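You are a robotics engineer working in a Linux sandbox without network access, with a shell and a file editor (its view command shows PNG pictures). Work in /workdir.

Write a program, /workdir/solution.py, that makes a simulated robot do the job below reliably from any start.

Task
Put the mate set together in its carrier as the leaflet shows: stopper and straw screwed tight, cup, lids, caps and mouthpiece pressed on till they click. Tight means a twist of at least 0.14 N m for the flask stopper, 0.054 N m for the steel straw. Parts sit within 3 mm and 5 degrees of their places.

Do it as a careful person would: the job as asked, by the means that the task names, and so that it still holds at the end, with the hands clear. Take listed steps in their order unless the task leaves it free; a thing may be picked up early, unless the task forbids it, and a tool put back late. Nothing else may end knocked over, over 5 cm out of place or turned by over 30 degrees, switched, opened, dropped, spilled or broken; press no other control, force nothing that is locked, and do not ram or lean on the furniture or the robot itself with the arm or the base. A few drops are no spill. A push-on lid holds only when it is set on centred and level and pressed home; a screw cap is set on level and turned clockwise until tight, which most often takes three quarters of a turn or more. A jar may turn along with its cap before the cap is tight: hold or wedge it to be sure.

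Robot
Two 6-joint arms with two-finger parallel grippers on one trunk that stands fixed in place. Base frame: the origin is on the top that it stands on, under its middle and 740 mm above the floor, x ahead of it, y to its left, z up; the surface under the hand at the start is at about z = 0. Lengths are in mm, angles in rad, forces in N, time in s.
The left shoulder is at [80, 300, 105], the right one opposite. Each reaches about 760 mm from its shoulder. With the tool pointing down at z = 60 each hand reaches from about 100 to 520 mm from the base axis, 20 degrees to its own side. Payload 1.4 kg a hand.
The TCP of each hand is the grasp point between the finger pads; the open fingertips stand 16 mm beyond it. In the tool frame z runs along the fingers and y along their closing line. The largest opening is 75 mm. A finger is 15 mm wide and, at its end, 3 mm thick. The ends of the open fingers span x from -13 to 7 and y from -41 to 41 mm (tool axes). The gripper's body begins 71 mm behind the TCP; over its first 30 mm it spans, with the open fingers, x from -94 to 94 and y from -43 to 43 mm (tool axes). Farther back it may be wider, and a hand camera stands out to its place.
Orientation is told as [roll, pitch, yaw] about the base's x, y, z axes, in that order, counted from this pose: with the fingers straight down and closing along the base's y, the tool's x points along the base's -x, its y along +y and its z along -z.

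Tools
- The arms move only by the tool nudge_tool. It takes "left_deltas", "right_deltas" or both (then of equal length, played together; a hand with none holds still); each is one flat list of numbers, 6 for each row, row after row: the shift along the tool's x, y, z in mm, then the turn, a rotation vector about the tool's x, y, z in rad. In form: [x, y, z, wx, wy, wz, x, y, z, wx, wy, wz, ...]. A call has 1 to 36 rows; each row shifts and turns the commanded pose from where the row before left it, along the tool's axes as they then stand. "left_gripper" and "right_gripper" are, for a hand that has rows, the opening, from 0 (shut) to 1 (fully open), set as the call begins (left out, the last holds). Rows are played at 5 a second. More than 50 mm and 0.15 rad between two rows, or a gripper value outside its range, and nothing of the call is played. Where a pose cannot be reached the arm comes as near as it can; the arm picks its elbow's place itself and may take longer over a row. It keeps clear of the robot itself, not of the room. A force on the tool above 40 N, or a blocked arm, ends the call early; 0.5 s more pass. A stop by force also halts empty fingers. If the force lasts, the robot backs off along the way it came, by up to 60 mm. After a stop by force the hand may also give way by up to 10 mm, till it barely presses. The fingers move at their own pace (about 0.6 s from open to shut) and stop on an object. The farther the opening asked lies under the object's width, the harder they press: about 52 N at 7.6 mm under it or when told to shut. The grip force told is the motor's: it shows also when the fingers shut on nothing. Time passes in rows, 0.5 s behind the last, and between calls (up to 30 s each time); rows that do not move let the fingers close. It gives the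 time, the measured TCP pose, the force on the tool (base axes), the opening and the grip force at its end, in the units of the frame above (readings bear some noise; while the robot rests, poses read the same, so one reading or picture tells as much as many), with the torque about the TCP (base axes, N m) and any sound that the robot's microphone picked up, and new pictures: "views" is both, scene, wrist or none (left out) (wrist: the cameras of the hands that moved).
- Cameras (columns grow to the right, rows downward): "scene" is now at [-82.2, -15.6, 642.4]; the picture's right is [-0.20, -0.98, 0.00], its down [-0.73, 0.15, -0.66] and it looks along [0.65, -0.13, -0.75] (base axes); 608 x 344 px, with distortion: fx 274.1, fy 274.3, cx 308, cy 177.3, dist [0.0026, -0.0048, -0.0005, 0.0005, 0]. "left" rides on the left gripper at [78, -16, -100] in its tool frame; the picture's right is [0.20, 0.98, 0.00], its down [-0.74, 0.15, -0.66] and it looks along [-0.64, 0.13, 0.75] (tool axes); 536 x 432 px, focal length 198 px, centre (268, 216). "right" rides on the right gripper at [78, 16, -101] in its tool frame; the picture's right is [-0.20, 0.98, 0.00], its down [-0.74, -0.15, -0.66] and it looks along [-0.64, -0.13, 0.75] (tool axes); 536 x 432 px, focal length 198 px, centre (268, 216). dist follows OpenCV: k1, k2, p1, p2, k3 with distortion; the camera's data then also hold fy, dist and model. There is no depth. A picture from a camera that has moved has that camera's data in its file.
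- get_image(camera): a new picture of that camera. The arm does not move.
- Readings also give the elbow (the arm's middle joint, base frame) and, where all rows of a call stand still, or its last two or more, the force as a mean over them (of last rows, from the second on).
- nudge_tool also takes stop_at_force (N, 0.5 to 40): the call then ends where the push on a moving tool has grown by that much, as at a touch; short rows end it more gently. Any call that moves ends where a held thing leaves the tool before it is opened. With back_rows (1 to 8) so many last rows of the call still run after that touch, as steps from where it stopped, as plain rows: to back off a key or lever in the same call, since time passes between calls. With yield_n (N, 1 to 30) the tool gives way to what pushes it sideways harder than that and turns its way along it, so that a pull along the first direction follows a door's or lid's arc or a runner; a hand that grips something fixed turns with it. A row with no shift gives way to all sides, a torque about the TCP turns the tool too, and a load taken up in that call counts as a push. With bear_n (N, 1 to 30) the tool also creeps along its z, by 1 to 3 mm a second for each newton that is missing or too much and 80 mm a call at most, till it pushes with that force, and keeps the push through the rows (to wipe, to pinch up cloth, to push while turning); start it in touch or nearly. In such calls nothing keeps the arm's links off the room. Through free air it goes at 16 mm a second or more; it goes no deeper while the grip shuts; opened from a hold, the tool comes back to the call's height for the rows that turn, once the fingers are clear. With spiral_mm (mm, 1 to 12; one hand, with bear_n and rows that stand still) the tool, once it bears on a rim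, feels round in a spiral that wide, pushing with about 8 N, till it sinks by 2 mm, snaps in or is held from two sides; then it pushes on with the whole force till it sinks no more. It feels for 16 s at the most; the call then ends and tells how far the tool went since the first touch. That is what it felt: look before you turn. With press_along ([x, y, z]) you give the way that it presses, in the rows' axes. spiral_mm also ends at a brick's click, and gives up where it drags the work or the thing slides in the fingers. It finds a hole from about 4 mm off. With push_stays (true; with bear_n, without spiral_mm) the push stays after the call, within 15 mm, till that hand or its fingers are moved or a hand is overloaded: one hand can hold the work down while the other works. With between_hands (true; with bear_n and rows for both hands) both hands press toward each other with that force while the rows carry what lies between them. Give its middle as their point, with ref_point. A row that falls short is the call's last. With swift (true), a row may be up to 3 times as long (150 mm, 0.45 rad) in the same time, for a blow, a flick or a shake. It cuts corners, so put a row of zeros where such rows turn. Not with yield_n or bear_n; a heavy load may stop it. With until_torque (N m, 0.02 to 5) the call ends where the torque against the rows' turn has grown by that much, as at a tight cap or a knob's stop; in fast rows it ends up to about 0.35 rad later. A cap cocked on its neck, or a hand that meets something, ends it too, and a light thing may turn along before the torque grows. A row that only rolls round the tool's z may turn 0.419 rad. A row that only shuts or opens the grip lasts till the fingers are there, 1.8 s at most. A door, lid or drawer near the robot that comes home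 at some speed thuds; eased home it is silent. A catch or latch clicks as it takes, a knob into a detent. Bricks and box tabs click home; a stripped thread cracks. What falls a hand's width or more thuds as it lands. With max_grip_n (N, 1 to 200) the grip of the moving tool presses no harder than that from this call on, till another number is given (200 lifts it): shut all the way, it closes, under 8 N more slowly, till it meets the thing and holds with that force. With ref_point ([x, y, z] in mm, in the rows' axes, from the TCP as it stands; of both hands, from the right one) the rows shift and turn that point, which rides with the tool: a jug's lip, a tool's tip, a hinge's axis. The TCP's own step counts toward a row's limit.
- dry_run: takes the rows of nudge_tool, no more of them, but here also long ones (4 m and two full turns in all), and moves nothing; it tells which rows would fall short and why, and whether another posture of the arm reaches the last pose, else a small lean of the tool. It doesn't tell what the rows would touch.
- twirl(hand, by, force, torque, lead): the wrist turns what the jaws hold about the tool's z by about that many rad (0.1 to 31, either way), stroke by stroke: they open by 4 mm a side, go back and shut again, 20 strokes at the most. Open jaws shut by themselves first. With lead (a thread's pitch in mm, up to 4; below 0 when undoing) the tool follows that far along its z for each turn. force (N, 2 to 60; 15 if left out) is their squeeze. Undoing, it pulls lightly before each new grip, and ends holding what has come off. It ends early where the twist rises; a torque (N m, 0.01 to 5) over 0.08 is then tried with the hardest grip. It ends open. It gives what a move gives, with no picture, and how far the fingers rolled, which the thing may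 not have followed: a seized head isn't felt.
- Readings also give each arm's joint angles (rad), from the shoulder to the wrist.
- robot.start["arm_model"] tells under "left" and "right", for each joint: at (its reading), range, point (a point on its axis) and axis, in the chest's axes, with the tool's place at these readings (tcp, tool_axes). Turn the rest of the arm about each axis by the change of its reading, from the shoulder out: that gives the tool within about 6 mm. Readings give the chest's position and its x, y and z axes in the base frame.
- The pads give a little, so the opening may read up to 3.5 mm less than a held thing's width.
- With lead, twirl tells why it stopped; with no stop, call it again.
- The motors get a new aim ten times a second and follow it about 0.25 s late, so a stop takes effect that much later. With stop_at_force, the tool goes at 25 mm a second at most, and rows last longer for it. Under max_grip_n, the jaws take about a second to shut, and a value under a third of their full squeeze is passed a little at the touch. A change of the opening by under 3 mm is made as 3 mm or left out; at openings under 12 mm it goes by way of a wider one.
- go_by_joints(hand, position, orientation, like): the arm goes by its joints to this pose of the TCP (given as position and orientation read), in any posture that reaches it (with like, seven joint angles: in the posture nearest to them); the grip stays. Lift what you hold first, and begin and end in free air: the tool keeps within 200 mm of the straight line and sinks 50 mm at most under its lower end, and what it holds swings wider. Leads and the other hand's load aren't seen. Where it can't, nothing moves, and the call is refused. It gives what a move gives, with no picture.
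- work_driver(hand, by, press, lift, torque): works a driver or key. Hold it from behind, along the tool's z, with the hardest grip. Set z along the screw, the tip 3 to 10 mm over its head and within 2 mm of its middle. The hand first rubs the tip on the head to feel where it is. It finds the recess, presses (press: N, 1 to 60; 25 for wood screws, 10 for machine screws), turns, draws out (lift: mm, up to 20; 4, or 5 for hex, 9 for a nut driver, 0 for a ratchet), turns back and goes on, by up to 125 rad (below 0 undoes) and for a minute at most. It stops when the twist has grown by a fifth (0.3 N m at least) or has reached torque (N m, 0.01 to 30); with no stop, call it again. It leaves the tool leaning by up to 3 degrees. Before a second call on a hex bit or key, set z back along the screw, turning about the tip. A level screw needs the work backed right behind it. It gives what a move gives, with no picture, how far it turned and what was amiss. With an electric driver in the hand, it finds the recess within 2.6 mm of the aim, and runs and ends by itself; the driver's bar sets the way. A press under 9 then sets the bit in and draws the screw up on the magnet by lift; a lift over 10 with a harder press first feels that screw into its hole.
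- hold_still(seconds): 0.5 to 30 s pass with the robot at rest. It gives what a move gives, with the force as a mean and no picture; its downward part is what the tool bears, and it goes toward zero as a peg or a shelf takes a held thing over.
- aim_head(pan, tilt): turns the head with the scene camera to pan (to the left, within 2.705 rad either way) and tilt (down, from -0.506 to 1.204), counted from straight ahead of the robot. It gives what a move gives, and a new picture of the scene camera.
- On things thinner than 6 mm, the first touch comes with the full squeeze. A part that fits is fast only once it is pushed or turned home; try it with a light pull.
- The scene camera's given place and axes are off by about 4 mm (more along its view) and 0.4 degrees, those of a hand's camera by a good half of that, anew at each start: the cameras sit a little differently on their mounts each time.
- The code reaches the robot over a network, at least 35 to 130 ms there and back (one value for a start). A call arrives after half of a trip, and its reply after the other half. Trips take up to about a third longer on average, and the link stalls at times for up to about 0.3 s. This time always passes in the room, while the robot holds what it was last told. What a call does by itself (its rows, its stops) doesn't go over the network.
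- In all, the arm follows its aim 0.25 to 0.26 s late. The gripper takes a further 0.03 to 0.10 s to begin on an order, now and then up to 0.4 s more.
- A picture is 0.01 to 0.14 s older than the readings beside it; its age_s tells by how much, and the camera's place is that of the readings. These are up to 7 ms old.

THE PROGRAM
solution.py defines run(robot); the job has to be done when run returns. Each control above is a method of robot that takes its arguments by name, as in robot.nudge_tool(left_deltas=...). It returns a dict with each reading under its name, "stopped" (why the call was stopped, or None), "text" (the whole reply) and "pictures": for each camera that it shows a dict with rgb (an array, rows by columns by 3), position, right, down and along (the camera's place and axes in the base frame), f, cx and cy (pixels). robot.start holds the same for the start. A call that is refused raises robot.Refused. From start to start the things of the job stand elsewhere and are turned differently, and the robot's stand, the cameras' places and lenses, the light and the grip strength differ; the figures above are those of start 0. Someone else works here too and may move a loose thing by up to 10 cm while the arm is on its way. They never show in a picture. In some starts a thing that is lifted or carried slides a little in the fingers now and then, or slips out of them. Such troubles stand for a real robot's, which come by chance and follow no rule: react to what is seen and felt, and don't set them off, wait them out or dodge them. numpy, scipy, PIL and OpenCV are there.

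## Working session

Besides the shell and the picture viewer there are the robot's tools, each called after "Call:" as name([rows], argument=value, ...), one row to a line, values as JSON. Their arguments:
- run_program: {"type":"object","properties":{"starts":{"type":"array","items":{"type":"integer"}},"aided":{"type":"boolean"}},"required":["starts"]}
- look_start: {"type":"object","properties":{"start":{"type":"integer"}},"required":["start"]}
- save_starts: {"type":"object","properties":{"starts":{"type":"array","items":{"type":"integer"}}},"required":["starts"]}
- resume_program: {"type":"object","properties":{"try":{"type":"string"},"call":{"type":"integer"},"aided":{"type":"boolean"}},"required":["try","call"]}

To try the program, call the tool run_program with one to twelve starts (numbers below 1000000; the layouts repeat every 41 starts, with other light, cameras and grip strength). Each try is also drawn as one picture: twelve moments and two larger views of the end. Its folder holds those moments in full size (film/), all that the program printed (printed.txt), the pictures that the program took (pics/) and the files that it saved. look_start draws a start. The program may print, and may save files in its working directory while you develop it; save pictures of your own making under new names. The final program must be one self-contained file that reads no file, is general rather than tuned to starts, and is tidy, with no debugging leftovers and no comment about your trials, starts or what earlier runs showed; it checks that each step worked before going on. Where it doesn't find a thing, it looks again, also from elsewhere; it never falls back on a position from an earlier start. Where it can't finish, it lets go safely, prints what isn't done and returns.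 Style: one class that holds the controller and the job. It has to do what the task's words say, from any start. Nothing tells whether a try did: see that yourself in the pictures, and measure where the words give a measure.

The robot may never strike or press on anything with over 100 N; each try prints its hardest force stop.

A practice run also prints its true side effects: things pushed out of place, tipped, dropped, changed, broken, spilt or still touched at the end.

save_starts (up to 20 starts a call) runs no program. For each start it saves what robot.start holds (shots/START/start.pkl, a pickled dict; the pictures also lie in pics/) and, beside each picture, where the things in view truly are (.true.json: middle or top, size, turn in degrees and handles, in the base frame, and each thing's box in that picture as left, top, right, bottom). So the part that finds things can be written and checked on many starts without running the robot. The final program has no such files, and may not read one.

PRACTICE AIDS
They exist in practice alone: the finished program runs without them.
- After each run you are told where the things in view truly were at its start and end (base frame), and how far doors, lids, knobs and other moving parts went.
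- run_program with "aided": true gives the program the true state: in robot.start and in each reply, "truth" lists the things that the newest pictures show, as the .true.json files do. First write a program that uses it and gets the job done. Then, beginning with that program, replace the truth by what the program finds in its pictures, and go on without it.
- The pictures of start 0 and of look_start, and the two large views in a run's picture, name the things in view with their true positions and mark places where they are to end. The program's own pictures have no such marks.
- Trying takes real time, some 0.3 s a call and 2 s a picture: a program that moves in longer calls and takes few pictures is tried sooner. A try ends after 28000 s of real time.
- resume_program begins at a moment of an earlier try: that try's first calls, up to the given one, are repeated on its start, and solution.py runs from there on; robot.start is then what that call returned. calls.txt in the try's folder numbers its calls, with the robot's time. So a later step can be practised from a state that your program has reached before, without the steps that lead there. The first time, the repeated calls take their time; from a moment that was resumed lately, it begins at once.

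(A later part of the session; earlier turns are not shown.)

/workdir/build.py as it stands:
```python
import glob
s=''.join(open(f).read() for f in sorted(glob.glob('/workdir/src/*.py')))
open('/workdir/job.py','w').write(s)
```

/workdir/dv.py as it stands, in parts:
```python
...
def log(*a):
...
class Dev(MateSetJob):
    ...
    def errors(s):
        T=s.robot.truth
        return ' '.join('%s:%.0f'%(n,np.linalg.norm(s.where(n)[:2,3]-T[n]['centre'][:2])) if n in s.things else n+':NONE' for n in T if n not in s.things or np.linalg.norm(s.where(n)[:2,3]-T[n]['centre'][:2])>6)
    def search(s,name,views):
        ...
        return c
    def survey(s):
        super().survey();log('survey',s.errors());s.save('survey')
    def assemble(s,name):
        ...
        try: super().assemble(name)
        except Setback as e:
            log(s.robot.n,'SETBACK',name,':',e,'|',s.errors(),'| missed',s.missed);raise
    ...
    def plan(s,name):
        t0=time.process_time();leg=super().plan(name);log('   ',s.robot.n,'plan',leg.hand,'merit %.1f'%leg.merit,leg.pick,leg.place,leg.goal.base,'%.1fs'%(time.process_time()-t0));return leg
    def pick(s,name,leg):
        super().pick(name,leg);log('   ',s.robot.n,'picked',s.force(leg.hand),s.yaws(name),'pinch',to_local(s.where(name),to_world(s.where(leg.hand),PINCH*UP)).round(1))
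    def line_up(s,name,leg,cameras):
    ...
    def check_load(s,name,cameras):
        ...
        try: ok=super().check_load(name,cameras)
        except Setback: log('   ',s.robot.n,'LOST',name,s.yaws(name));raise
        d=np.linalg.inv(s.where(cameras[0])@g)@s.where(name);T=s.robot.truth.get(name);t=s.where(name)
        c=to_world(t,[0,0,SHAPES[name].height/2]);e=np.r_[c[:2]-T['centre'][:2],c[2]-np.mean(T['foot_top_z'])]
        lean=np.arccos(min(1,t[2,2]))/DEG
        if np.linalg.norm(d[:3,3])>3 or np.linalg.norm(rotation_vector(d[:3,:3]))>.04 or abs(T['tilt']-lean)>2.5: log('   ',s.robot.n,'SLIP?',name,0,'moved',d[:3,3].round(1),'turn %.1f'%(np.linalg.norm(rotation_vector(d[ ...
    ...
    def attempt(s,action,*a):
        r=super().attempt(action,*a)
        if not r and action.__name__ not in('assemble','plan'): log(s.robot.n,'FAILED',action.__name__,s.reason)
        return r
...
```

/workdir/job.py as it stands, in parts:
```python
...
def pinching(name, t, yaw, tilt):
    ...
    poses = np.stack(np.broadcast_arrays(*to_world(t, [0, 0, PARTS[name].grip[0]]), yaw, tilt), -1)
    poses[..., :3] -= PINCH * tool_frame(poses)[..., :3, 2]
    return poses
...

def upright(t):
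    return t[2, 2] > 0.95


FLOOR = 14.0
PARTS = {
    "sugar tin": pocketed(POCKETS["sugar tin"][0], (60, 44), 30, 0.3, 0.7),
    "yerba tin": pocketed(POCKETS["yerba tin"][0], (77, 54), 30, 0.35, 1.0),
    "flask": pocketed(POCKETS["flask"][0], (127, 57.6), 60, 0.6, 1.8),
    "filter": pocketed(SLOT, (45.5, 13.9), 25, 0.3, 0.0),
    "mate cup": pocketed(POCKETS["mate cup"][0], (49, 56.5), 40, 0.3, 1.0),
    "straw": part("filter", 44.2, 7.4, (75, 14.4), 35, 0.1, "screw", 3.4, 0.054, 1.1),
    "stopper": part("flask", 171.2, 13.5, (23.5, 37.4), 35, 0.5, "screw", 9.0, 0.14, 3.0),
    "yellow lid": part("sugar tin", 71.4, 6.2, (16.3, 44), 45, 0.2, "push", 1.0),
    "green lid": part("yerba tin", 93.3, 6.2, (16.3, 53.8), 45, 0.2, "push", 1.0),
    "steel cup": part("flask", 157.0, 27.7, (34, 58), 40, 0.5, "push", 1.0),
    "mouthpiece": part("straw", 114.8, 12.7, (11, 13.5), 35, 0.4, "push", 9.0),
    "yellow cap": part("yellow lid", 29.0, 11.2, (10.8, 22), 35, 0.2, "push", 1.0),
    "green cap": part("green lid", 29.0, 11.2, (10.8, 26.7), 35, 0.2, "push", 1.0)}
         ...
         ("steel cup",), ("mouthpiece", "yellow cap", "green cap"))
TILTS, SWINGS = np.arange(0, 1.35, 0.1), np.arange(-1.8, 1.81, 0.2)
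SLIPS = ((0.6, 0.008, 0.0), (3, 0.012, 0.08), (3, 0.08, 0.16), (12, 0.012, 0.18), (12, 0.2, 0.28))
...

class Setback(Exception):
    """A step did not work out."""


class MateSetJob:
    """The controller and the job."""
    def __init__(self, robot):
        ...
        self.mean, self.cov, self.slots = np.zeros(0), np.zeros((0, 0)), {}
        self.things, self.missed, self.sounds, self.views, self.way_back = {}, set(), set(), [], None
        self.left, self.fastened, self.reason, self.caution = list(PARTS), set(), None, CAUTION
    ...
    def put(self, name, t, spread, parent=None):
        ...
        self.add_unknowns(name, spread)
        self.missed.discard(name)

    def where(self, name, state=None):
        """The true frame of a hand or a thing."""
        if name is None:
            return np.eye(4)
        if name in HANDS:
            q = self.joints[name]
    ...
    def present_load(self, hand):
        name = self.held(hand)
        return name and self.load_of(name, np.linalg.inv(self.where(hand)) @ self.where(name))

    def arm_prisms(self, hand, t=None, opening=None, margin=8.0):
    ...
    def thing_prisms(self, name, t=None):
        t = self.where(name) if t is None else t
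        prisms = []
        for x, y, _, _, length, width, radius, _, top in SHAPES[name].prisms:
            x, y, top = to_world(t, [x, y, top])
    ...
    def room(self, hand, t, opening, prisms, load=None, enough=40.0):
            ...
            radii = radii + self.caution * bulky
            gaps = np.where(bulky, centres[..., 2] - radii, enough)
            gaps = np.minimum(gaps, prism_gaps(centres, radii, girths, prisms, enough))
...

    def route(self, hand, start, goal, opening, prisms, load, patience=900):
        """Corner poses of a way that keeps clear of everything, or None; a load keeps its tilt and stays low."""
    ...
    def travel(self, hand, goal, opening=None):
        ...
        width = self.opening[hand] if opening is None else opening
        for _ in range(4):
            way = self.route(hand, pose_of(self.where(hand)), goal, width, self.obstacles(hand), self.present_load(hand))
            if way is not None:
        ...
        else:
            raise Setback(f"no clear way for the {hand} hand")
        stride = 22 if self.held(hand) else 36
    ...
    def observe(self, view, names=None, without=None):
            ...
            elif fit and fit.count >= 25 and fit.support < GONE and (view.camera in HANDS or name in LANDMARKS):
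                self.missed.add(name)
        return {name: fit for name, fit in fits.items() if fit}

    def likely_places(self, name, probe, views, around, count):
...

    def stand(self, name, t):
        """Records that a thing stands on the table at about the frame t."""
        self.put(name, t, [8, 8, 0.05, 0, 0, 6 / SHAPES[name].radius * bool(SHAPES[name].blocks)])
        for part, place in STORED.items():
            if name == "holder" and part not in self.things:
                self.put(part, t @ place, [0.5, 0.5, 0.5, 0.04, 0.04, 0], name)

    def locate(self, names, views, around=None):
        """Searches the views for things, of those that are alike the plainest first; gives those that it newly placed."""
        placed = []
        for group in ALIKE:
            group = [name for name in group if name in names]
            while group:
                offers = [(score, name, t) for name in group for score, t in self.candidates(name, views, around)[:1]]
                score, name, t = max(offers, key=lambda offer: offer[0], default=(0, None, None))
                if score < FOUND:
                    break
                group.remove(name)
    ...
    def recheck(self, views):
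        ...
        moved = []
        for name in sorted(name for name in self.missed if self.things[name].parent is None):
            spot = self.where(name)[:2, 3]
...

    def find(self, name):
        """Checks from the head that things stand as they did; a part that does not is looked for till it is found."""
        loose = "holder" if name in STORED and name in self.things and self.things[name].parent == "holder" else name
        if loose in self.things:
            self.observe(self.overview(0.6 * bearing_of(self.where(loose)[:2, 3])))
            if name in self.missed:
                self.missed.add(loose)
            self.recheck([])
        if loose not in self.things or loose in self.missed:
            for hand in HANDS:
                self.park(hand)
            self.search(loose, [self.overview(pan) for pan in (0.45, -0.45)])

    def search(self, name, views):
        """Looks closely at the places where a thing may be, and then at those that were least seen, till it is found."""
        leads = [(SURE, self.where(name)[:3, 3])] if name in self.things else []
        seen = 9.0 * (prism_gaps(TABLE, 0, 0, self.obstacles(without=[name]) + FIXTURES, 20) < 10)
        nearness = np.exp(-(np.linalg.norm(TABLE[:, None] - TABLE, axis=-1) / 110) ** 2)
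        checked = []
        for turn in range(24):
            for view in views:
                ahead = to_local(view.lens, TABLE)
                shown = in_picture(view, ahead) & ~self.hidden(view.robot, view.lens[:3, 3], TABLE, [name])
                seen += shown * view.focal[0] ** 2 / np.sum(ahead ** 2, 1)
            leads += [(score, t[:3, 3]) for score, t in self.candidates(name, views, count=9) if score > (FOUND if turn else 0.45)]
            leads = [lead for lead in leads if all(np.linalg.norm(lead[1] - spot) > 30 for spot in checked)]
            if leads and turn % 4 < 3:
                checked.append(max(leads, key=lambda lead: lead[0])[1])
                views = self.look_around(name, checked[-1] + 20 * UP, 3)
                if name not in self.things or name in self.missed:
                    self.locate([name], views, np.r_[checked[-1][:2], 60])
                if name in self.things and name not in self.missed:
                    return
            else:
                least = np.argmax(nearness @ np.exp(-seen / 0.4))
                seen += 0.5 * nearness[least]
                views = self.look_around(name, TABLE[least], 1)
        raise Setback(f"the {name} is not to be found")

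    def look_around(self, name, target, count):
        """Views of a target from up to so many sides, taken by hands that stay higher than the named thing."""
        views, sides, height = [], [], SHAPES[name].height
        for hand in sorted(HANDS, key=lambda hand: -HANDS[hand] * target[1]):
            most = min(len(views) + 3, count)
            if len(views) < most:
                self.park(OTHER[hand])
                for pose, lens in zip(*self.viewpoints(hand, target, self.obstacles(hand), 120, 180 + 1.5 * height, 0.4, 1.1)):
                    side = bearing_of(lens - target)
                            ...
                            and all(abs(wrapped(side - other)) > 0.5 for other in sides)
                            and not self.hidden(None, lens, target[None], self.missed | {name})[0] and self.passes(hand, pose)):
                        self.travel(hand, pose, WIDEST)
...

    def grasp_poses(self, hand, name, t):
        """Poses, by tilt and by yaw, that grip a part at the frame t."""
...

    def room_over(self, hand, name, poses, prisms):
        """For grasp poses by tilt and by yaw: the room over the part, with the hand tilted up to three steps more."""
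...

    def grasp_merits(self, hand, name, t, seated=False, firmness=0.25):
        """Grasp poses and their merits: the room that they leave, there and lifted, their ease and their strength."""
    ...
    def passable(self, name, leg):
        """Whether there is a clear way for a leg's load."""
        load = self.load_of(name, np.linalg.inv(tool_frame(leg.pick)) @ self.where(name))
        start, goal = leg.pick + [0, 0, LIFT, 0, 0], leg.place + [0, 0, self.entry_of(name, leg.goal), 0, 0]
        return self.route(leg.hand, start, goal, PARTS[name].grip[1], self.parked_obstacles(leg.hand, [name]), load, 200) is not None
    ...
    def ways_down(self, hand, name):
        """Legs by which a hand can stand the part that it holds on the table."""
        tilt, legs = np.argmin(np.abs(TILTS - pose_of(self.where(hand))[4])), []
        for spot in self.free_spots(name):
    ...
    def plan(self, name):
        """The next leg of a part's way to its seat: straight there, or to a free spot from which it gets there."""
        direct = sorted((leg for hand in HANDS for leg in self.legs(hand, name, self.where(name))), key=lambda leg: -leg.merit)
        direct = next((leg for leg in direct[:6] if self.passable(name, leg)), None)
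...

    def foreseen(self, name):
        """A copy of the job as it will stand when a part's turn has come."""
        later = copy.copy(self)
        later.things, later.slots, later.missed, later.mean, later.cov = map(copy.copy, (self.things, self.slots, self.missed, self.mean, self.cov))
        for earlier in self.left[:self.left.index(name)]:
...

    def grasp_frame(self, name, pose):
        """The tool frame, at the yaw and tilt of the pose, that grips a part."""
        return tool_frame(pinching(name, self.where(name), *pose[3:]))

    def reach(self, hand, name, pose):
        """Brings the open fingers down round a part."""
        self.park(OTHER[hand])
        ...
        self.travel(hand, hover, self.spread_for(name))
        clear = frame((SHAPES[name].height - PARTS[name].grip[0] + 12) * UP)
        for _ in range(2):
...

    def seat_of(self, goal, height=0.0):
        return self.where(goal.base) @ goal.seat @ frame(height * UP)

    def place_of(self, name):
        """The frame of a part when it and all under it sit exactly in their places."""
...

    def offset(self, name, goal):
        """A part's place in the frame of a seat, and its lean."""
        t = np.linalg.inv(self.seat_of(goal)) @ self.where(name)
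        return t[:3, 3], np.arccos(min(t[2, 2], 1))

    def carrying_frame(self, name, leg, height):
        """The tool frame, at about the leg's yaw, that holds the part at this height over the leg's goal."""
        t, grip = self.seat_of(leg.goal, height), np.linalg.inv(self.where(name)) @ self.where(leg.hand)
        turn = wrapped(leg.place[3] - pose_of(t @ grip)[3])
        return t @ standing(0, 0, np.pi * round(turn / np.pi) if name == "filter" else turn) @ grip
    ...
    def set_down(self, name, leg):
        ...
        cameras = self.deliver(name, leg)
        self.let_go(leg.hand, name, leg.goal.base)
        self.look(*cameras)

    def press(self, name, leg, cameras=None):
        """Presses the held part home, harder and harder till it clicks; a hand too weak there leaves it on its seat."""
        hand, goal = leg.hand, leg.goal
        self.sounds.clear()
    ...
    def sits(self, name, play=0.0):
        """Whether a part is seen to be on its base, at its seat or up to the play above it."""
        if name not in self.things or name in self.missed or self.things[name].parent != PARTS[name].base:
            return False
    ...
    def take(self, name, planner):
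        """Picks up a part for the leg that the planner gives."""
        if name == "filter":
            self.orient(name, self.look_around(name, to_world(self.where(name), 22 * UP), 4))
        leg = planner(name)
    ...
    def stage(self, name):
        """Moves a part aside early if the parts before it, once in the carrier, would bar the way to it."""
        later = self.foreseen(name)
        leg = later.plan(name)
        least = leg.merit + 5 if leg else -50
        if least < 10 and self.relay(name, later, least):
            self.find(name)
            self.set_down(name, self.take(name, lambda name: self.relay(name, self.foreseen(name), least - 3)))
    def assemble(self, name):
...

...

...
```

```bash
cd /workdir; cat > /tmp/e.py <<'E'
import sys,re;sys.path.insert(0,'/workdir')
from ed import *
method('50','evidence','''
    def evidence(self, name, views, t):
        """By how many edge samples close views speak more for than against a part being at about the frame t."""
        def net_support(seen_at):
            offsets, trust = nearest_edges(view, traced(view, samples, seen_at, 0.6), 2)
            return np.sum(np.minimum(2 * trust, 1) * ramp(np.abs(offsets), 1.8, 0.7) - 0.5)

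        total = 0
        for view in views:
            best = np.linalg.inv(view.lens) @ t
            samples = self.visible_samples(view, name, best, t, [name])
            samples = samples[samples[:, 18] != samples[:, 19]]
            if len(samples) >= 8:
                for count, pitch in ((2, 1.8), (1, 0.7)):
                    best = max(frame(pitch * np.mgrid[-count:count + 1, -count:count + 1, :1].reshape(3, -1).T) @ best, key=net_support)
                total += net_support(best)
        return total
''')
E
python /tmp/e.py; python build.py; python t18.py "yellow cap" "green cap" mouthpiece filter
```

```text
1 mouthpiece T 90 | 51,1.43:90/-153/4 24,1.35:90/29/5 1s
1 yellow cap T 0 | 34,1.58:0/0/5 20,1.39:180/10/4 2s
1 green cap T 90 | 63,1.57:90/71/2 48,1.49:90/-107/2 1s
2 mouthpiece T 0 | 43,1.16:0/0/1 25,1.16:180/10/3 1s
2 yellow cap T 180 | 42,1.48:180/3/0 27,1.38:0/0/1 1s
2 green cap T 180 | 70,1.00:180/0/67 29,0.67:0/0/62 1s
3 mouthpiece T 90 | 32,1.45:90/91/5 24,1.56:90/-87/4 1s
3 yellow cap T 0 | 31,1.39:0/0/5 11,1.21:180/-3/4 1s
3 green cap T 180 | 72,1.58:180/3/2 45,1.62:0/0/4 1s
3 filter T 86 | 34,0.46:86/-38/2 12,0.34:86/158/10 1s
9 mouthpiece T 90 | 48,1.69:90/150/2 30,1.52:90/-23/2 1s
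9 yellow cap T 180 | 73,1.38:180/-6/2 47,1.64:0/0/2 1s
9 green cap T 0 | 34,1.43:0/0/3 23,1.20:180/13/5 1s
9 filter T 86 | 64,0.55:86/-92/1 24,0.38:86/97/2 1s
```

```bash
cd /workdir; cat > t19.py <<'E'
from fall import *
for run,name,T,F,O in cases():
    c=np.array(T['centre'])
    if c[2]>100 or T['tilt']<5: continue
    V=[state(f) for f in O];J=V[-1][0];V=[v for _,v in V];t0=time.process_time()
    C=J.fallen_candidates(name,V,None,5);form,look=SHAPES[name],FALLEN[name]
    P=J.likely_places(name,(look.stuff,(0,0,form.radius),(form.radius,)*2,0),V,None,5)
    out=[];seen=[]
    for s,t in C:
        p=to_world(t,[0,0,form.height/2])[:2]
        if all(np.linalg.norm(p-q)>30 for q in seen): seen.append(p);out.append('%.2f/%.0f'%(s,np.linalg.norm(p-c[:2])))
    print(run[-1],name,'|',' '.join(out[:4]),'| votes',' '.join('%.2f/%.0f'%(s,np.linalg.norm(t[:2,3]-c[:2])) for s,t in P[:3]),'%.0fs'%(time.process_time()-t0),flush=True)
E
python t19.py
```

```text
1 mouthpiece | 1.37/1 | votes 0.72/2 1s
1 straw | 0.96/302 0.87/210 0.86/2 0.84/254 | votes 0.68/248 0.66/305 0.61/214 6s
1 green cap | 1.76/1 1.14/699 0.17/627 0.15/936 | votes 0.75/2 0.55/692 0.54/690 2s
1 stopper | 1.10/362 0.60/921 0.59/1037 0.55/1108 | votes 0.66/373 0.66/369 0.37/908 3s
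1 steel cup | 1.34/1 0.71/111 0.56/373 0.55/750 | votes 0.70/13 0.45/113 0.32/594 3s
1 sugar tin | 1.22/1 0.93/38 0.48/50 0.47/115 | votes 0.64/28 0.32/26 0.19/75 5s
2 straw | 0.91/1 0.91/312 0.79/172 0.78/148 | votes 0.68/300 0.61/9 0.57/161 5s
2 yellow cap | 1.54/1 1.08/308 1.03/204 | votes 0.71/1 0.60/306 0.58/181 2s
2 green cap | 1.69/65 1.41/110 | votes 0.75/64 0.70/107 1s
3 mouthpiece | 0.49/3 | votes 0.17/2 1s
3 straw | 0.98/1 0.89/120 0.79/338 0.67/353 | votes 0.66/15 0.63/329 0.62/126 6s
3 green cap | 1.68/3 1.28/313 0.10/156 0.05/373 | votes 0.73/3 0.60/314 0.57/346 2s
3 stopper | 1.30/3 0.73/697 0.71/846 0.64/793 | votes 0.72/6 0.48/846 0.43/782 2s
3 green lid | 1.08/3 0.51/309 0.44/332 | votes 0.66/5 0.26/323 0.26/317 7s
3 filter | 0.99/235 0.93/113 0.93/169 0.88/490 | votes 0.67/241 0.57/132 0.56/116 3s
3 sugar tin | 1.28/2 1.15/220 1.00/41 0.72/221 | votes 0.79/220 0.66/40 0.45/217 5s
9 mouthpiece | 1.42/1 | votes 0.74/1 1s
9 straw | 0.87/1 0.86/291 0.58/373 0.56/388 | votes 0.67/278 0.61/9 0.46/377 6s
9 yellow cap | 1.46/2 1.26/288 0.23/812 0.17/551 | votes 0.68/289 0.67/8 0.14/804 2s
9 stopper | 1.25/4 1.20/807 0.67/223 0.62/363 | votes 0.74/4 0.68/813 0.42/384 3s
9 steel cup | 1.28/1 1.23/46 0.93/778 0.88/810 | votes 0.76/24 0.68/787 0.52/703 4s
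9 filter | 0.94/258 0.92/307 0.91/155 0.90/288 | votes 0.64/297 0.60/297 0.59/239 3s
```

```bash
cd /workdir; cat > /tmp/e.py <<'E'
import sys,re;sys.path.insert(0,'/workdir')
from ed import *
# parts
sub('22','''    poses[..., :3] -= PINCH''','''    poses[..., 2] = np.maximum(poses[..., 2], 8)
    poses[..., :3] -= PINCH''')
sub('22','''def upright(t):
    return t[2, 2] > 0.95
''','''def upright(t):
    return t[2, 2] > 0.95


def lying(t):
    return abs(t[2, 2]) < 0.95


def top_over_pinch(name, t):
    return outline_of(name, t)[:, 2].max() - to_world(t, PARTS[name].grip[0] * UP)[2]


def pairings(picks, places, slack):
    """For rows of holds: the merits of going from each to each, and the lean by which the part then misses its posture."""
    miss = wrapped(picks[:, 6, None] - places[:, 6])
    miss = np.sign(miss) * np.maximum(np.abs(miss) - 0.051, 0)
    return np.where(np.abs(miss) <= slack, np.minimum(picks[:, 5, None], places[:, 5]) - 15 * np.abs(miss), -99), miss
''')
sub('22','TILTS, SWINGS = np.arange(0, 1.35, 0.1), np.arange(-1.8, 1.81, 0.2)','TILTS, ALL_TILTS, SWINGS = np.arange(0, 1.35, 0.1), np.arange(-1, 1.45, 0.1), np.arange(-1.8, 1.81, 0.2)')
# state
sub('30','self.things, self.missed, self.sounds, self.views, self.way_back = {}, set(), set(), [], None','self.things, self.missed, self.fallen, self.sounds, self.views, self.way_back = {}, set(), set(), set(), [], None')
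sub('30','''        self.missed.discard(name)

    def where''','''        self.missed.discard(name)
        self.fallen.discard(name)

    def lost(self, name):
        return name not in self.things or name in self.missed | self.fallen

    def where''')
# motion
method('40','load_of','''
    def load_of(self, name, grip, level):
        """Level discs (x, y, z, radius), in the tool frame, that cover a thing at the frame grip in that frame.

        Small ones all over its side serve for a thing that is not kept level.
        """
        form = SHAPES[name]
        centres = np.linspace(3, form.height - 3, int(form.height / (12 if level else 20)) + 2)[:, None] * UP
        if not level:
            centres = (centres[:, None] + (form.radius - 4) * CIRCLE[::2]).reshape(-1, 3)
        return np.c_[to_world(grip, centres), np.full(len(centres), form.radius - 3 if level else 2)]
''')
sub('40','np.linalg.inv(self.where(hand)) @ self.where(name))\n','np.linalg.inv(self.where(hand)) @ self.where(name), upright(self.where(name)))\n')
sub('40','''        t = self.where(name) if t is None else t
        prisms = []
''','''        t, prisms = self.where(name) if t is None else t, []
        if not upright(t):
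            along = standing(0, 0, bearing_of(t[:3, 2]))
            low, high = np.percentile(to_local(along, outline_of(name, t)), [0, 100], axis=0)
            return [prism(*to_world(along, (low + high) / 2)[:2], high[2], 0, *(high - low)[:2] / 2, heading(along))]
''')
sub('40','gaps = np.where(bulky, centres[..., 2] - radii, enough)','gaps = np.where(bulky | (girths > 0), centres[..., 2] - radii, enough)')
# plans
method('55','grasp_poses','''
    def grasp_poses(self, hand, name, t, tilts=TILTS):
        """Poses, by tilt and by yaw, that grip a part at the frame t; the fingers close across a part that lies."""
        yaws = bearing_of(t[:3, 2]) + np.array([0, np.pi]) if lying(t) else bearing_of(t[:3, 3] - arm_base(hand)) + SWINGS
        return pinching(name, t, yaws, tilts[:, None])
''')
method('55','lift_of','''
    def lift_of(self, name, t=None):
        """How far the open fingers rise from their grip on a part, here or at the frame t, till they clear its top."""
        return max(top_over_pinch(name, self.where(name) if t is None else t) + 21, 35)
''')
method('55','room_over','''
    def room_over(self, hand, name, t, poses, prisms):
        """For grasp poses by tilt and by yaw: the room over the part, with the hand tilted up to three steps more."""
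        room = self.room(hand, tool_frame(poses + [0, 0, self.lift_of(name, t) + 3, 0, 0]), self.spread_for(name), prisms, enough=14)
        return np.max([room[np.minimum(np.arange(len(room)) + more, len(room) - 1)] - 2 * more for more in range(4)], 0)
''')
method('55','grasp_merits','''
    def grasp_merits(self, hand, name, t, seated=False, firmness=0.25, tilts=TILTS):
        """Grasp poses and their merits: the room that they leave, there and lifted, their ease and their strength."""
        poses, part = self.grasp_poses(hand, name, t, tilts), PARTS[name]
        prisms = np.array(self.parked_obstacles(hand, [name, part.base if seated else name]))
        prisms[prisms[:, 8] < outline_of(name, t)[:, 2].min() + 2, 8] -= 7
        room = np.min([self.room(hand, tool_frame(poses + [0, 0, z, 0, 0]), self.spread_for(name), prisms, enough=14)
                       for z in (0, self.entry_of(name, part) + 5 if seated else LIFT)] + [self.room_over(hand, name, t, poses, prisms)], 0)
        swings = wrapped(poses[..., 3] - bearing_of(t[:3, 3] - arm_base(hand)))
        ease = -4 * np.abs(poses[..., 4] - part.tilt) - 1.2 * np.abs(swings - 0.7 * (seated and part.fit == "screw"))
        if seated and part.fit == "push":
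            ease -= firmness * (FIRMEST - self.strength(hand, tool_frame(poses)).clip(0, FIRMEST))
        return poses, np.where(room > 3, room + np.maximum(ease, -50), -99)
''')
sub('55','np.linalg.inv(tool_frame(leg.pick)) @ self.where(name))\n','np.linalg.inv(tool_frame(leg.pick)) @ self.where(name), upright(self.where(name)))\n')
sub('55','tilt, legs = np.argmin(np.abs(TILTS - pose_of(self.where(hand))[4])), []','tilt, legs = np.argmin(np.abs(TILTS - pose_of(np.linalg.inv(self.where(name)) @ self.where(hand))[4])), []')
sub('55','''        direct = sorted((leg for hand''','''        if not upright(self.where(name)):
            return self.righting(name)
        direct = sorted((leg for hand''')
sub('55','''    def foreseen(''','''    def holds(self, hand, name, frames, seated=False):
        """Rows of pose, merit, the tilt that the hand would have with the part upright, and the number of the frame."""
        rows = []
        for number, t in enumerate(frames):
            poses, merits = self.grasp_merits(hand, name, t, seated, tilts=ALL_TILTS)
            lean = np.arctan2(t[0, 2] * np.cos(poses[..., 3]) + t[1, 2] * np.sin(poses[..., 3]), t[2, 2])
            rows += list(np.dstack([poses, merits, poses[..., 4] + lean, np.full(merits.shape, number)])[merits > -50])
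        return np.reshape(rows, (-1, 8))

    def resting_frames(self, name, lean):
        """Frames at which a part can rest on the table with this lean."""
        yaws = np.arange(0, 2 * np.pi, np.pi / 8) if 0 < lean < 3 else [0]
        spots = self.free_spots(name)[::4 if name == "filter" else 1][:8]
        frames = [standing(*spot[:2, 3], yaw) @ leaning(name, lean) for spot in spots for yaw in yaws]
        prisms = self.obstacles(without=[name]) + FIXTURES
        return [t for t in frames if prism_gaps(outline_of(name, t), 0, 0, prisms, 20).min() > 15]

    def righting(self, name):
        """The next leg for a fallen part: onto its foot, or else to where it can be taken for the leg after.

        The straw cannot stand, so it goes to its seat.
        """
        form, later = SHAPES[name], None
        tipping = np.arctan2(form.edges[form.edges[:, 2] < 0.5, 0].max(), form.height / 2)
        picks = {hand: self.holds(hand, name, [self.where(name)]) for hand in HANDS}
        for lean, slack in ((0, max(0.9 * tipping - 0.1, 0)), (FALLEN[name].leans[0], 0.15), (np.pi, 0))[:2 if lying(self.where(name)) else 3]:
            seated = name == "straw" and not lean
            frames = [self.seat_of(PARTS[name])] if seated else self.resting_frames(name, lean)
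            places, onward, options = {hand: self.holds(hand, name, frames, seated) for hand in HANDS}, np.full(len(frames), -99.0), []
            for hand in HANDS if later else ():
                np.maximum.at(onward, places[hand][:, 7].astype(int), pairings(places[hand], later[0][hand], later[1])[0].max(1, initial=-99))
            for hand, rows in places.items():
                if later:
                    rows[:, 5] = np.minimum(rows[:, 5], onward[rows[:, 7].astype(int)]) + 0.01 * rows[:, 5]
                merits, miss = pairings(picks[hand], rows, slack)
                options += [(merits[a, b], hand, picks[hand][a], rows[b], miss[a, b]) for a, b in np.argwhere(merits > -50)]
            for merit, hand, pick, place, miss in sorted(options, key=lambda option: -option[0])[:40:4]:
                seat = self.leaned_seat(name, place, place[6] - place[4] + miss)
                leg = SimpleNamespace(merit=merit, hand=hand, pick=pick[:5], place=place[:5], goal=PARTS[name] if seated else resting_place(None, seat))
                if self.passable(name, leg):
                    return leg
            later = places, slack
        return None

    def leaned_seat(self, name, pose, lean):
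        """The frame of a part that touches the table under the fingertips at a pose, and leans toward its yaw."""
        t = standing(0, 0, pose[3]) @ leaning(name, lean)
        return frame((to_world(tool_frame(pose[:5]), PINCH * UP) - to_world(t, PARTS[name].grip[0] * UP)) * [1, 1, 0]) @ t

    def foreseen(''')
sub('55','later.things, later.slots, later.missed, later.mean, later.cov = map(copy.copy, (self.things, self.slots, self.missed, self.mean, self.cov))',
 '''for key in ("things", "slots", "missed", "fallen", "mean", "cov"):
            setattr(later, key, copy.copy(getattr(self, key)))''')
# seeing
method('50','stand','''
    def stand(self, name, t):
        """Records that a thing rests on the table at about the frame t."""
        form, axes = SHAPES[name], block_diag(t[:3, :3], t[:3, :3])
        spread = [8, 8, 0.05, 0, 0, 6 / form.radius * bool(form.blocks)] if not lying(t) else [5, 5, 0.4, 0.015, 0.015, 6 / form.height]
        self.put(name, t, axes.T * np.square(spread) @ axes)
        for part, place in STORED.items():
            if name == "holder" and part not in self.things:
                self.put(part, t @ place, [0.5, 0.5, 0.5, 0.04, 0.04, 0], name)

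    def identify(self, name, views, around):
        """Places a part in the posture that close views bear out best, if they bear out any."""
        frames = [t for _, t in self.candidates(name, views, around) + self.fallen_candidates(name, views, around, 3)[:9]]
        evidence = [self.evidence(name, views, t) for t in frames]
        if max(evidence, default=0) > 12:
            self.stand(name, frames[np.argmax(evidence)])
''')
sub('50','for name in sorted(name for name in self.missed if self.things[name].parent is None):','for name in sorted(name for name in self.missed - self.fallen if self.things[name].parent is None and upright(self.where(name))):')
method('50','find','''
    def find(self, name):
        """Checks from the head that things stand as they did; a part that does not is looked for till it is found."""
        loose = "holder" if name in STORED and (name not in self.things or self.things[name].parent == "holder") else name
        if loose in self.things:
            self.observe(self.overview(0.6 * bearing_of(self.where(loose)[:2, 3])))
            if name in self.missed:
                self.missed.add(loose)
            self.recheck([])
        for thing in (loose, name):
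            if self.lost(thing):
                for hand in HANDS:
                    self.park(hand)
                self.search(thing, [self.overview(pan) for pan in (0.45, -0.45)])
''')
method('50','search','''
    def search(self, name, views):
        """Looks closely at the places where a thing may be, and then at those that were least seen, till it is found."""
        middle = min(SHAPES[name].height / 2, 40) * UP
        last = [to_world(self.where(name), middle)] if name in self.things else []
        leads, checked = [(SURE, spot) for spot in last], []
        seen = 9.0 * (prism_gaps(TABLE, 0, 0, self.obstacles(without=[name]) + FIXTURES, 20) < 10)
        nearness = np.exp(-(np.linalg.norm(TABLE[:, None] - TABLE, axis=-1) / 110) ** 2)
        for turn in range(24):
            for view in views:
                ahead = to_local(view.lens, TABLE)
                shown = in_picture(view, ahead) & ~self.hidden(view.robot, view.lens[:3, 3], TABLE, [name])
                seen += shown * view.focal[0] ** 2 / np.sum(ahead ** 2, 1)
            found = self.candidates(name, views, count=9)
            if name in self.fallen or (name in PARTS and turn > 3):
                found += self.fallen_candidates(name, views, count=4)
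            leads += [(score - sum(np.linalg.norm(t[:3, 3] - spot) for spot in last) / 1500, to_world(t, middle))
                      for score, t in found if score > (FOUND if turn else 0.45)]
            leads = [lead for lead in leads if all(np.linalg.norm((lead[1] - spot)[:2]) > 30 for spot in checked)]
            if leads and turn % 4 < 3:
                checked.append(max(leads, key=lambda lead: lead[0])[1])
                views, around = self.look_around(name, checked[-1], 3), np.r_[checked[-1][:2], 60]
                if self.lost(name) and name not in self.fallen:
                    self.locate([name], views, around)
                if self.lost(name) and name in PARTS:
                    self.identify(name, views, around)
                if not self.lost(name):
                    return
            else:
                least = np.argmax(nearness @ (np.exp(-seen / 0.4) / (1 + sum(np.sum((TABLE - spot) ** 2, 1) for spot in last) / 250 ** 2)))
                seen += 0.5 * nearness[least]
                views = self.look_around(name, TABLE[least], 1)
        raise Setback(f"the {name} is not to be found")
''')
sub('50','self.missed | {name})[0]','self.missed | self.fallen | {name})[0]')
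sub('50','''            if name not in self.things or name in self.missed:
                self.attempt(self.search''','''            if self.lost(name):
                self.attempt(self.search''')
# handling
method('60','grasp_frame','''
    def grasp_frame(self, name, pose):
        """The tool frame, at the yaw and tilt of the pose, that grips a part; one that lies is gripped square."""
        t = self.where(name)
        return tool_frame(pinching(name, t, pose[3] + lying(t) * wrapped(bearing_of(t[:3, 2]) - pose[3], np.pi), pose[4]))
''')
sub('60','clear = frame((SHAPES[name].height - PARTS[name].grip[0] + 12) * UP)','clear = frame((top_over_pinch(name, self.where(name)) + 12) * UP)')
method('60','seat_of','''
    def seat_of(self, goal, height=0.0):
        return self.where(goal.base) @ frame(height * UP) @ goal.seat
''')
method('60','offset','''
    def offset(self, name, goal):
        """How far a part is from a seat, in the axes of the seat's base, and how far it leans from it."""
        t = np.linalg.inv(self.where(goal.base)) @ self.where(name)
        return (t - goal.seat)[:3, 3], np.arccos(min(t[:3, 2] @ goal.seat[:3, 2], 1))
''')
sub('60','turn = wrapped(leg.place[3] - pose_of(t @ grip)[3])','turn = wrapped(bearing_of(tool_frame(leg.place)[:3, 1] @ t[:3, :3]) - bearing_of(grip[:3, 1]))')
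sub('60','''        self.let_go(leg.hand, name, leg.goal.base)
        self.look(*cameras)

    def press(''','''        self.let_go(leg.hand, name, leg.goal.base)
        if leg.goal.base is None and leg.goal.seat[2, 2] < 0.999:
            self.fallen.add(name)
        self.look(*cameras)

    def press(''')
E
python /tmp/e.py; python build.py; cat > t20.py <<'E'
from fall import *
for run,name,T,F,O in cases():
    c=np.array(T['centre'])
    if c[2]>100 or T['tilt']<5: continue
    if len(sys.argv)>1 and name not in sys.argv[1:]: continue
    V=[state(f) for f in F];J=V[-1][0];V=[v for _,v in V];t0=time.process_time()
    J.identify(name,V,np.r_[c[:2],60])
    if name not in J.things: print(run[-1],name,'not identified');continue
    if name=='straw': J.put('filter',J.place_of('filter'),np.zeros(6),'carrier')
    out=''
    for k in range(4):
        t=J.where(name)
        if t[2,2]>.6: break
        leg=J.righting(name)
        if not leg: out+=' NONE';break
        s=J.seat_of(leg.goal);l=np.arccos(s[2,2].clip(-1,1))
        out+=' | %s %.0f: %.1f->%.1f lean %.0f at %s'%(leg.hand[0],leg.merit,leg.pick[4],leg.place[4],l/DEG,s[:2,3].round())
        if l<1: break
        ll=FALLEN[name].leans[np.argmin(abs(FALLEN[name].leans-l))];m=to_world(s,FALLEN[name].middle*UP)
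        J.stand(name,standing(*m[:2],bearing_of(s[:3,2]))@leaning(name,ll))
    print(run[-1],name,T['tilt'],c[:2],out,'%.0fs'%(time.process_time()-t0),flush=True)
E
python t20.py
```

```text
1 mouthpiece 90 [319.  30.]  | r 5: 0.7->-0.6 lean 13 at [228.   2.] 2s
1 straw 90 [368.  94.]  | l 9: -0.4->1.2 lean 0 at [474. -59.] 3s
1 green cap 90 [ 358. -497.]  | r 3: -0.4->0.7 lean 24 at [286.  30.] 2s
1 stopper not identified
1 steel cup 180 [165.  81.]  | l 7: -0.7->0.9 lean 90 at [272. 138.] | r 7: -0.6->0.9 lean 1 at [289.  60.] 4s
1 sugar tin 90 [146.  11.]  | r -2: 0.2->-1.0 lean 18 at [242.  36.] 5s
2 straw 90 [208. -36.]  | l 9: -0.3->1.3 lean 0 at [332. 233.] 3s
2 yellow cap 180 [112. 249.]  NONE 4s
2 green cap 180 [537. 260.]  | l 1: 0.7->-0.7 lean 97 at [223. -63.] | r 3: -0.3->0.7 lean 30 at [225.  -2.] 4s
3 mouthpiece 90 [267. -14.]  NONE 3s
3 straw 90 [502.  97.]  NONE 6s
3 green cap 180 [411.  84.]  | r -2: 0.7->-0.7 lean 97 at [ 470. -128.] | l 3: 0.7->-0.3 lean 30 at [295. 271.] 5s
3 stopper 180 [485.  -7.]  | r 4: 0.7->-0.7 lean 97 at [ 470. -107.] | l 3: 0.7->-0.4 lean 24 at [299. 274.] 7s
3 green lid 128 [485. 392.]  | l -10: 0.3->0.3 lean 128 at [295. 258.] | l -11: -0.8->0.8 lean 33 at [465.   8.] 5s
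3 filter 86 [ 550. -108.]  NONE 4s
3 sugar tin 90 [ 464. -223.]  | r 8: 0.8->-0.7 lean 1 at [ 230. -271.] 4s
9 mouthpiece 90 [175. 128.]  | l 4: 0.6->-0.6 lean 18 at [173.  60.] 1s
9 straw 90 [368.  72.]  | l 9: -0.3->1.3 lean 0 at [425. -58.] 3s
9 yellow cap 180 [299. 343.]  | l 1: -0.6->0.8 lean 97 at [284. 126.] | r 3: -0.4->0.7 lean 24 at [286.  62.] 3s
9 stopper 90 [401. 453.]  | l -6: -0.1->0.9 lean 30 at [280. 156.] 1s
9 steel cup 180 [ 384. -339.]  | r 7: -0.7->0.9 lean 90 at [280. 126.] | l 7: 0.8->-0.7 lean 1 at [290. 149.] 4s
9 filter 86 [329. 337.]  | l 6: 0.6->-0.9 lean 0 at [200.  60.] 2s
```

```bash
cd /workdir; cat > /tmp/e.py <<'E'
import sys,re,glob;sys.path.insert(0,'/workdir')
from ed import *
sub('30','''class Setback(Exception):
    """A step did not work out."""


''','')
for f in glob.glob('src/*.py'):
    s=open(f).read();s=s.replace('raise Setback(f"no ','raise self.cramped(f"no ').replace('raise Setback(','raise RuntimeError(');open(f,'w').write(s)
sub('40','''    def route(self''','''    def cramped(self, reason):
        """The error for a lack of room; the tries after it make do with less."""
        self.caution = 0.0
        return RuntimeError(reason)

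    def route(self''')
sub('50','''                self.missed.discard(name)
            elif''','''                self.missed.discard(name)
                if self.things[name].parent:
                    self.fallen.discard(name)
            elif''')
sub('50','for thing in (loose, name):','for thing in ("carrier", loose, name):')
sub('80','''        if name == "filter":
            self.orient''','''        if name == "filter" and upright(self.where(name)):
            self.orient''')
sub('80','''        later = self.foreseen(name)
        leg = later.plan(name)
        least = leg.merit + 5 if leg else -50
        if least < 10 and self.relay(name, later, least):
''','''        if name in self.fallen:
            self.find(name)
        later = self.foreseen(name)
        leg = later.plan(name)
        least = leg.merit + 5 if leg else -50
        if least < 10 and upright(self.where(name)) and self.relay(name, later, least):
''')
sub('80','''        for _ in range(4):
            self.find(name)''','''        for _ in range(6):
            self.find(name)''')
sub('80','if name not in self.things or name in self.missed or self.things[name].parent != PARTS[name].base:','if self.lost(name) or self.things[name].parent != PARTS[name].base:')
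sub('80','except (Setback, self.robot.Refused) as setback:\n            self.reason = setback','except (RuntimeError, LookupError, ValueError, self.robot.Refused) as setback:\n            self.reason = setback')
sub('80','frame(-self.where(name)[2, 3] * UP)','frame(-outline_of(name, self.where(name))[:, 2].min() * UP)')
sub('80','''                self.put(name, standing(*self.where(name)[:2, 3]), [8, 8, 0.05, 0, 0, 0])
            self.missed.add(name)
''','''                self.stand(name, standing(*self.where(name)[:2, 3]))
            self.fallen.add(name)
''')
sub('80','''        self.left.remove(name)
''','''        self.left.remove(name)
        self.caution = CAUTION
''')
sub('60','''            self.missed.add(name)
            raise RuntimeError(f"the fingers missed the {name}")
        parent''','''            self.fallen.add(name)
            raise RuntimeError(f"the fingers missed the {name}")
        parent''')
sub('60','''                self.missed.add(name)
                raise RuntimeError(f"the {name} is not where it was")''','''                (self.fallen if name in self.strayed else self.missed).add(name)
                self.strayed.add(name)
                raise RuntimeError(f"the {name} is not where it was")''')
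sub('30','self.things, self.missed, self.fallen, self.sounds, self.views, self.way_back = {}, set(), set(), set(), [], None','''self.things, self.sounds, self.views, self.way_back = {}, set(), [], None
        self.missed, self.strayed, self.fallen = set(), set(), set()''')
s=open('dv.py').read()
s=s.replace('except Setback as e:','except Exception as e:').replace('except Setback:','except RuntimeError:')
s=s.replace('''leg=super().plan(name);log(''','''leg=super().plan(name)
        if not leg: log('   ',s.robot.n,'plan NONE');return None
        log(''')
s=s.replace('''        if not r and action.__name__ not in''','''        if not r and not isinstance(s.reason,RuntimeError): log('BUG',''.join(traceback.format_exception(s.reason))[-900:])
        if not r and action.__name__ not in''')
s=s.replace('''    def survey(s):''','''    def identify(s,name,views,around):
        s.ev=[];super().identify(name,views,around);log('   ',s.robot.n,'identify',name,len(views),'views',sorted(s.ev,reverse=True)[:3],'lost' if s.lost(name) else '',s.yaws(name))
    def evidence(s,name,views,t):
        e=super().evidence(name,views,t);s.ev.append((round(e),round(np.arccos(t[2,2].clip(-1,1))/DEG),round(bearing_of(t[:3,2])/DEG)));return e
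    def survey(s):''')
s=s.replace("lean=np.arccos(min(1,t[2,2]))/DEG","lean=np.arccos(np.clip(t[2,2],-1,1))/DEG")
s=s.replace('''np.linalg.norm(s.where(n)[:2,3]-T[n]['centre'][:2])''','''np.linalg.norm(to_world(s.where(n),[0,0,SHAPES[n].height/2*(n in PARTS)])[:2]-T[n]['centre'][:2])''')
open('dv.py','w').write(s)
E
python /tmp/e.py; python build.py; grep -n Setback src/*.py dv.py devjob.py | head; cat devjob.py | head -20; python -m pyflakes job.py 2>/dev/null | head; for s in 19 36; do ls runs/028_start$s/ck_* | tr '\n' ' '; done; grep -n -E "^ *(40[5-9]|41[0-2]) " runs/028_start19/calls.txt | cut -c1-150
```

```text
import pickle,time,json,sys
from job import *
TRUE={'mate carrier':'carrier','red flask':'flask','yerba tin':'yerba tin','sugar tin':'sugar tin','wooden mate cup':'mate cup','straw filter':'filter','flask stopper':'stopper','steel flask cup':'steel cup','green pouring lid':'green lid','green spout cap':'green cap','yellow pouring lid':'yellow lid','yellow spout cap':'yellow cap','steel straw':'straw','blue mouthpiece':'mouthpiece','straw holder':'holder','leaflet':'leaflet'}
np.set_printoptions(precision=2,suppress=True,linewidth=200)
def truth_frames(things): return {TRUE[t['name']]:frame(t['centre'][:2]+[t['foot_top_z'][0]],spin(2,t['yaw']*DEG)) for t in things}
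class Tap:
    """records every call"""
    def __init__(s,robot): s._r=robot;s.start=robot.start;s.Refused=robot.Refused;s.calls=[]
    def __getattr__(s,name):
        def f(**k):
            r=getattr(s._r,name)(**k);s.calls.append((name,k,r));return r
        return f
runs/028_start19/ck_1019.pkl runs/028_start19/ck_105.pkl runs/028_start19/ck_1100.pkl runs/028_start19/ck_1101.pkl runs/028_start19/ck_143.pkl runs/028_start19/ck_178.pkl runs/028_start19/ck_233.pkl runs/028_start19/ck_33.pkl runs/028_start19/ck_344.pkl runs/028_start19/ck_390.pkl runs/028_start19/ck_410.pkl runs/028_start19/ck_501.pkl runs/028_start19/ck_52.pkl runs/028_start19/ck_594.pkl runs/028_start19/ck_637.pkl runs/028_start19/ck_843.pkl runs/028_start19/ck_932.pkl runs/028_start36/ck_108.pkl runs/028_start36/ck_149.pkl runs/028_start36/ck_188.pkl runs/028_start36/ck_238.pkl runs/028_start36/ck_280.pkl runs/028_start36/ck_33.pkl runs/028_start36/ck_402.pkl runs/028_start36/ck_534.pkl runs/028_start36/ck_543.pkl runs/028_start36/ck_550.pkl runs/028_start36/ck_557.pkl runs/028_start36/ck_562.pkl runs/028_start36/ck_567.pkl runs/028_start36/ck_607.pkl runs/028_start36/ck_645.pkl runs/028_start36/ck_703.pkl runs/028_start36/ck_724.pkl runs/028_start36/ck_741.pkl runs/028_start36/ck_746.pkl runs/028_start36/ck_76.pkl runs/028_start36/ck_789.pkl runs/028_start36/ck_79.pkl runs/028_start36/ck_82.pkl runs/028_start36/ck_839.pkl runs/028_start36/ck_847.pkl runs/028_start36/ck_85.pkl runs/028_start36/ck_852.pkl runs/028_start36/ck_857.pkl runs/028_start36/ck_858.pkl 405:405 873.7 s nudge_tool
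406:406 875.3 s nudge_tool
407:407 876.1 s nudge_tool
408:408 882.4 s nudge_tool
409:409 883.3 s nudge_tool
410:410 885.4 s nudge_tool
411:411 886.6 s aim_head
412:412 888.3 s aim_head
```

```bash
cd /workdir; cat > solution.py <<'E'
import sys,os
os.environ['OMP_NUM_THREADS']='1'
sys.path.insert(0,'/workdir')
from dv import *
def f(J):
    J.survey();start=int(os.getcwd().split('start')[-1]);rng=np.random.default_rng(start)
    def drop(name):
        J.find(name)
        o=[(m[3:8].max(),h,p[3:8].reshape(-1,5)[np.argmax(m[3:8]+p[3:8,:,4]*4)]) for h in HANDS for p,m in [J.grasp_merits(h,name,J.where(name))]]
        m,h,p=max(o,key=lambda x:x[0])
        if m<-50: raise RuntimeError('cannot pick')
        spots=J.free_spots(name);J.pick(name,SimpleNamespace(hand=h,pick=p))
        for s in spots:
            z=max(PARTS[name].grip[0]+45,rng.uniform(105,140));g=np.r_[s[:2,3],z,bearing_of(s[:3,3]-arm_base(h)),min(p[4]+1.0,1.4)]
            if np.linalg.norm((s[:3,3]-arm_base(h))[:2])>330 and J.attempt(J.travel,h,g): break
        t=J.where(h)@frame(axes=spin(2,rng.choice([-1.3,1.3])))
        if SHAPES[name].height<60 and J.room(h,t[None],60,J.obstacles(h))[0]>15: J.move(h,t)
        J.set_fingers(h,75);J.set_fingers(h,0);J.robot.hold_still(seconds=2);J.move(h,tool_frame(g));J.recover()
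    def right(name):
        for k in range(5):
            J.find(name)
            if k==0: log('DROPPED',J.yaws(name))
            if upright(J.where(name)): return
            leg=J.take(name,J.plan)
            if leg.goal.base: J.start_thread(name,leg);return
            J.set_down(name,leg)
    L=['mouthpiece','sugar tin','yellow cap','stopper','green lid','filter','straw','flask','green cap','steel cup','yellow lid','mate cup','yerba tin']
    for n in [L[(start*5+k)%13] for k in range(5)]:
        J.caution=CAUTION
        if n=='straw' and not J.attempt(J.assemble,'filter'): J.attempt(J.recover);continue
        log(J.robot.n,'DROP',n)
        if not J.attempt(drop,n): J.attempt(J.recover);continue
        for k in range(3):
            if J.attempt(right,n): break
            J.attempt(J.recover)
        for h in HANDS: J.park(h)
        J.overview(0);log(J.robot.n,'RESULT',J.yaws(n),'lost' if J.lost(n) else '',J.errors());J.save(n)
def run(robot): go(robot,None,f)
E
python - <<'E'
import sys;sys.path.insert(0,'/workdir')
import solution
L=['mouthpiece','sugar tin','yellow cap','stopper','green lid','filter','straw','flask','green cap','steel cup','yellow lid','mate cup','yerba tin']
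for s in (0,1,2,3,4,6): print(s,[L[(s*5+k)%13] for k in range(5)])
E
timeout 500 python t6.py 0 12 2>&1 | tail -8 | cut -c1-250
```

```text
0 ['mouthpiece', 'sugar tin', 'yellow cap', 'stopper', 'green lid']
1 ['filter', 'straw', 'flask', 'green cap', 'steel cup']
2 ['yellow lid', 'mate cup', 'yerba tin', 'mouthpiece', 'sugar tin']
3 ['yellow cap', 'stopper', 'green lid', 'filter', 'straw']
4 ['flask', 'green cap', 'steel cup', 'yellow lid', 'mate cup']
6 ['green lid', 'filter', 'straw', 'flask', 'green cap']
0 sti:R4/14 yti:L3/14 ffl:L8/13 ffi:R3/13 mcu:R3/13 sst:R4/13(r2.0) sst:L5/14(r1.6h) yli:R2/13 gli:L2/14>R5/12 scu:L5/14 mmo:R4/13 yca:R2/14 gca:R4/13 10s
Traceback (most recent call last):
  File "/workdir/t6.py", line 23, in <module>
    w+='%s%.0f/%.0f'%(leg.hand[0].upper(),leg.pick[4]*10,leg.merit)
                      ^^^^^^^^
AttributeError: 'NoneType' object has no attribute 'hand'
```

```bash
cd /workdir; cat t6.py
```

```text
from lay import *
for s in map(int,sys.argv[1:]):
    if s==24: continue
    class Rb: start=pickle.load(open(f'shots/{s}/start.pkl','rb'));Refused=Exception
    J=MateSetJob(Rb);T=all_truth(s);o=[];t0=time.time()
    for n,t in T.items():
        if n not in STORED: J.put(n,t,[1]*6)
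    if 'holder' in T:
        for n in STORED: J.put(n,T['holder']@STORED[n],[1]*6,'holder')
    for n in list(PARTS)[1:]:
        if n not in J.things: continue
        L=J.foreseen(n)
        try: L.plan(n)
        except Setback:
            leg=J.relay(n,L);o.append('[%s %s]'%(n,leg and leg.goal.seat[:2,3]))
            if leg: J.put(n,leg.goal.seat,[1]*6)
    for n,p in PARTS.items():
        w=''
        if n in J.things:
          for k in range(3):
            try: leg=J.plan(n)
            except Setback: w+='FAIL';break
            w+='%s%.0f/%.0f'%(leg.hand[0].upper(),leg.pick[4]*10,leg.merit)
            if leg.goal is p:
                st=J.strength(leg.hand,tool_frame(leg.place))
                if p.fit=='push' and st<FIRMEST:
                    J.put(n,J.place_of(n),[1]*6,p.base);h,P=J.best_grip(n);w+='{%.0fN,%s%.0fN}'%(st,h[0],J.strength(h,tool_frame(P)))
                break
            w+='>';J.put(n,leg.goal.seat,[1]*6)
        J.put(n,J.where(p.base)@p.seat@frame(p.rest*(p.fit=='screw')*UP),[1]*6,p.base)
        if p.fit=='screw':
            prisms=J.obstacles(without=[n,p.base]);S=[J.sweep(h,n,prisms) for h in HANDS]+[x for h in HANDS if p.base=='flask' for x in J.held_sweeps(h,n)]
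            b=max(S,key=lambda x:x.merit);w+='(%s%.1f%s)'%(b.hand[0],b.turn,'h' if b.hold is not None else '' if n=='straw' else 'WEDGE')
        o.append(n[:1]+n.split()[-1][:2]+':'+w)
    print(s,' '.join(o),'%.0fs'%(time.time()-t0),flush=True)
```

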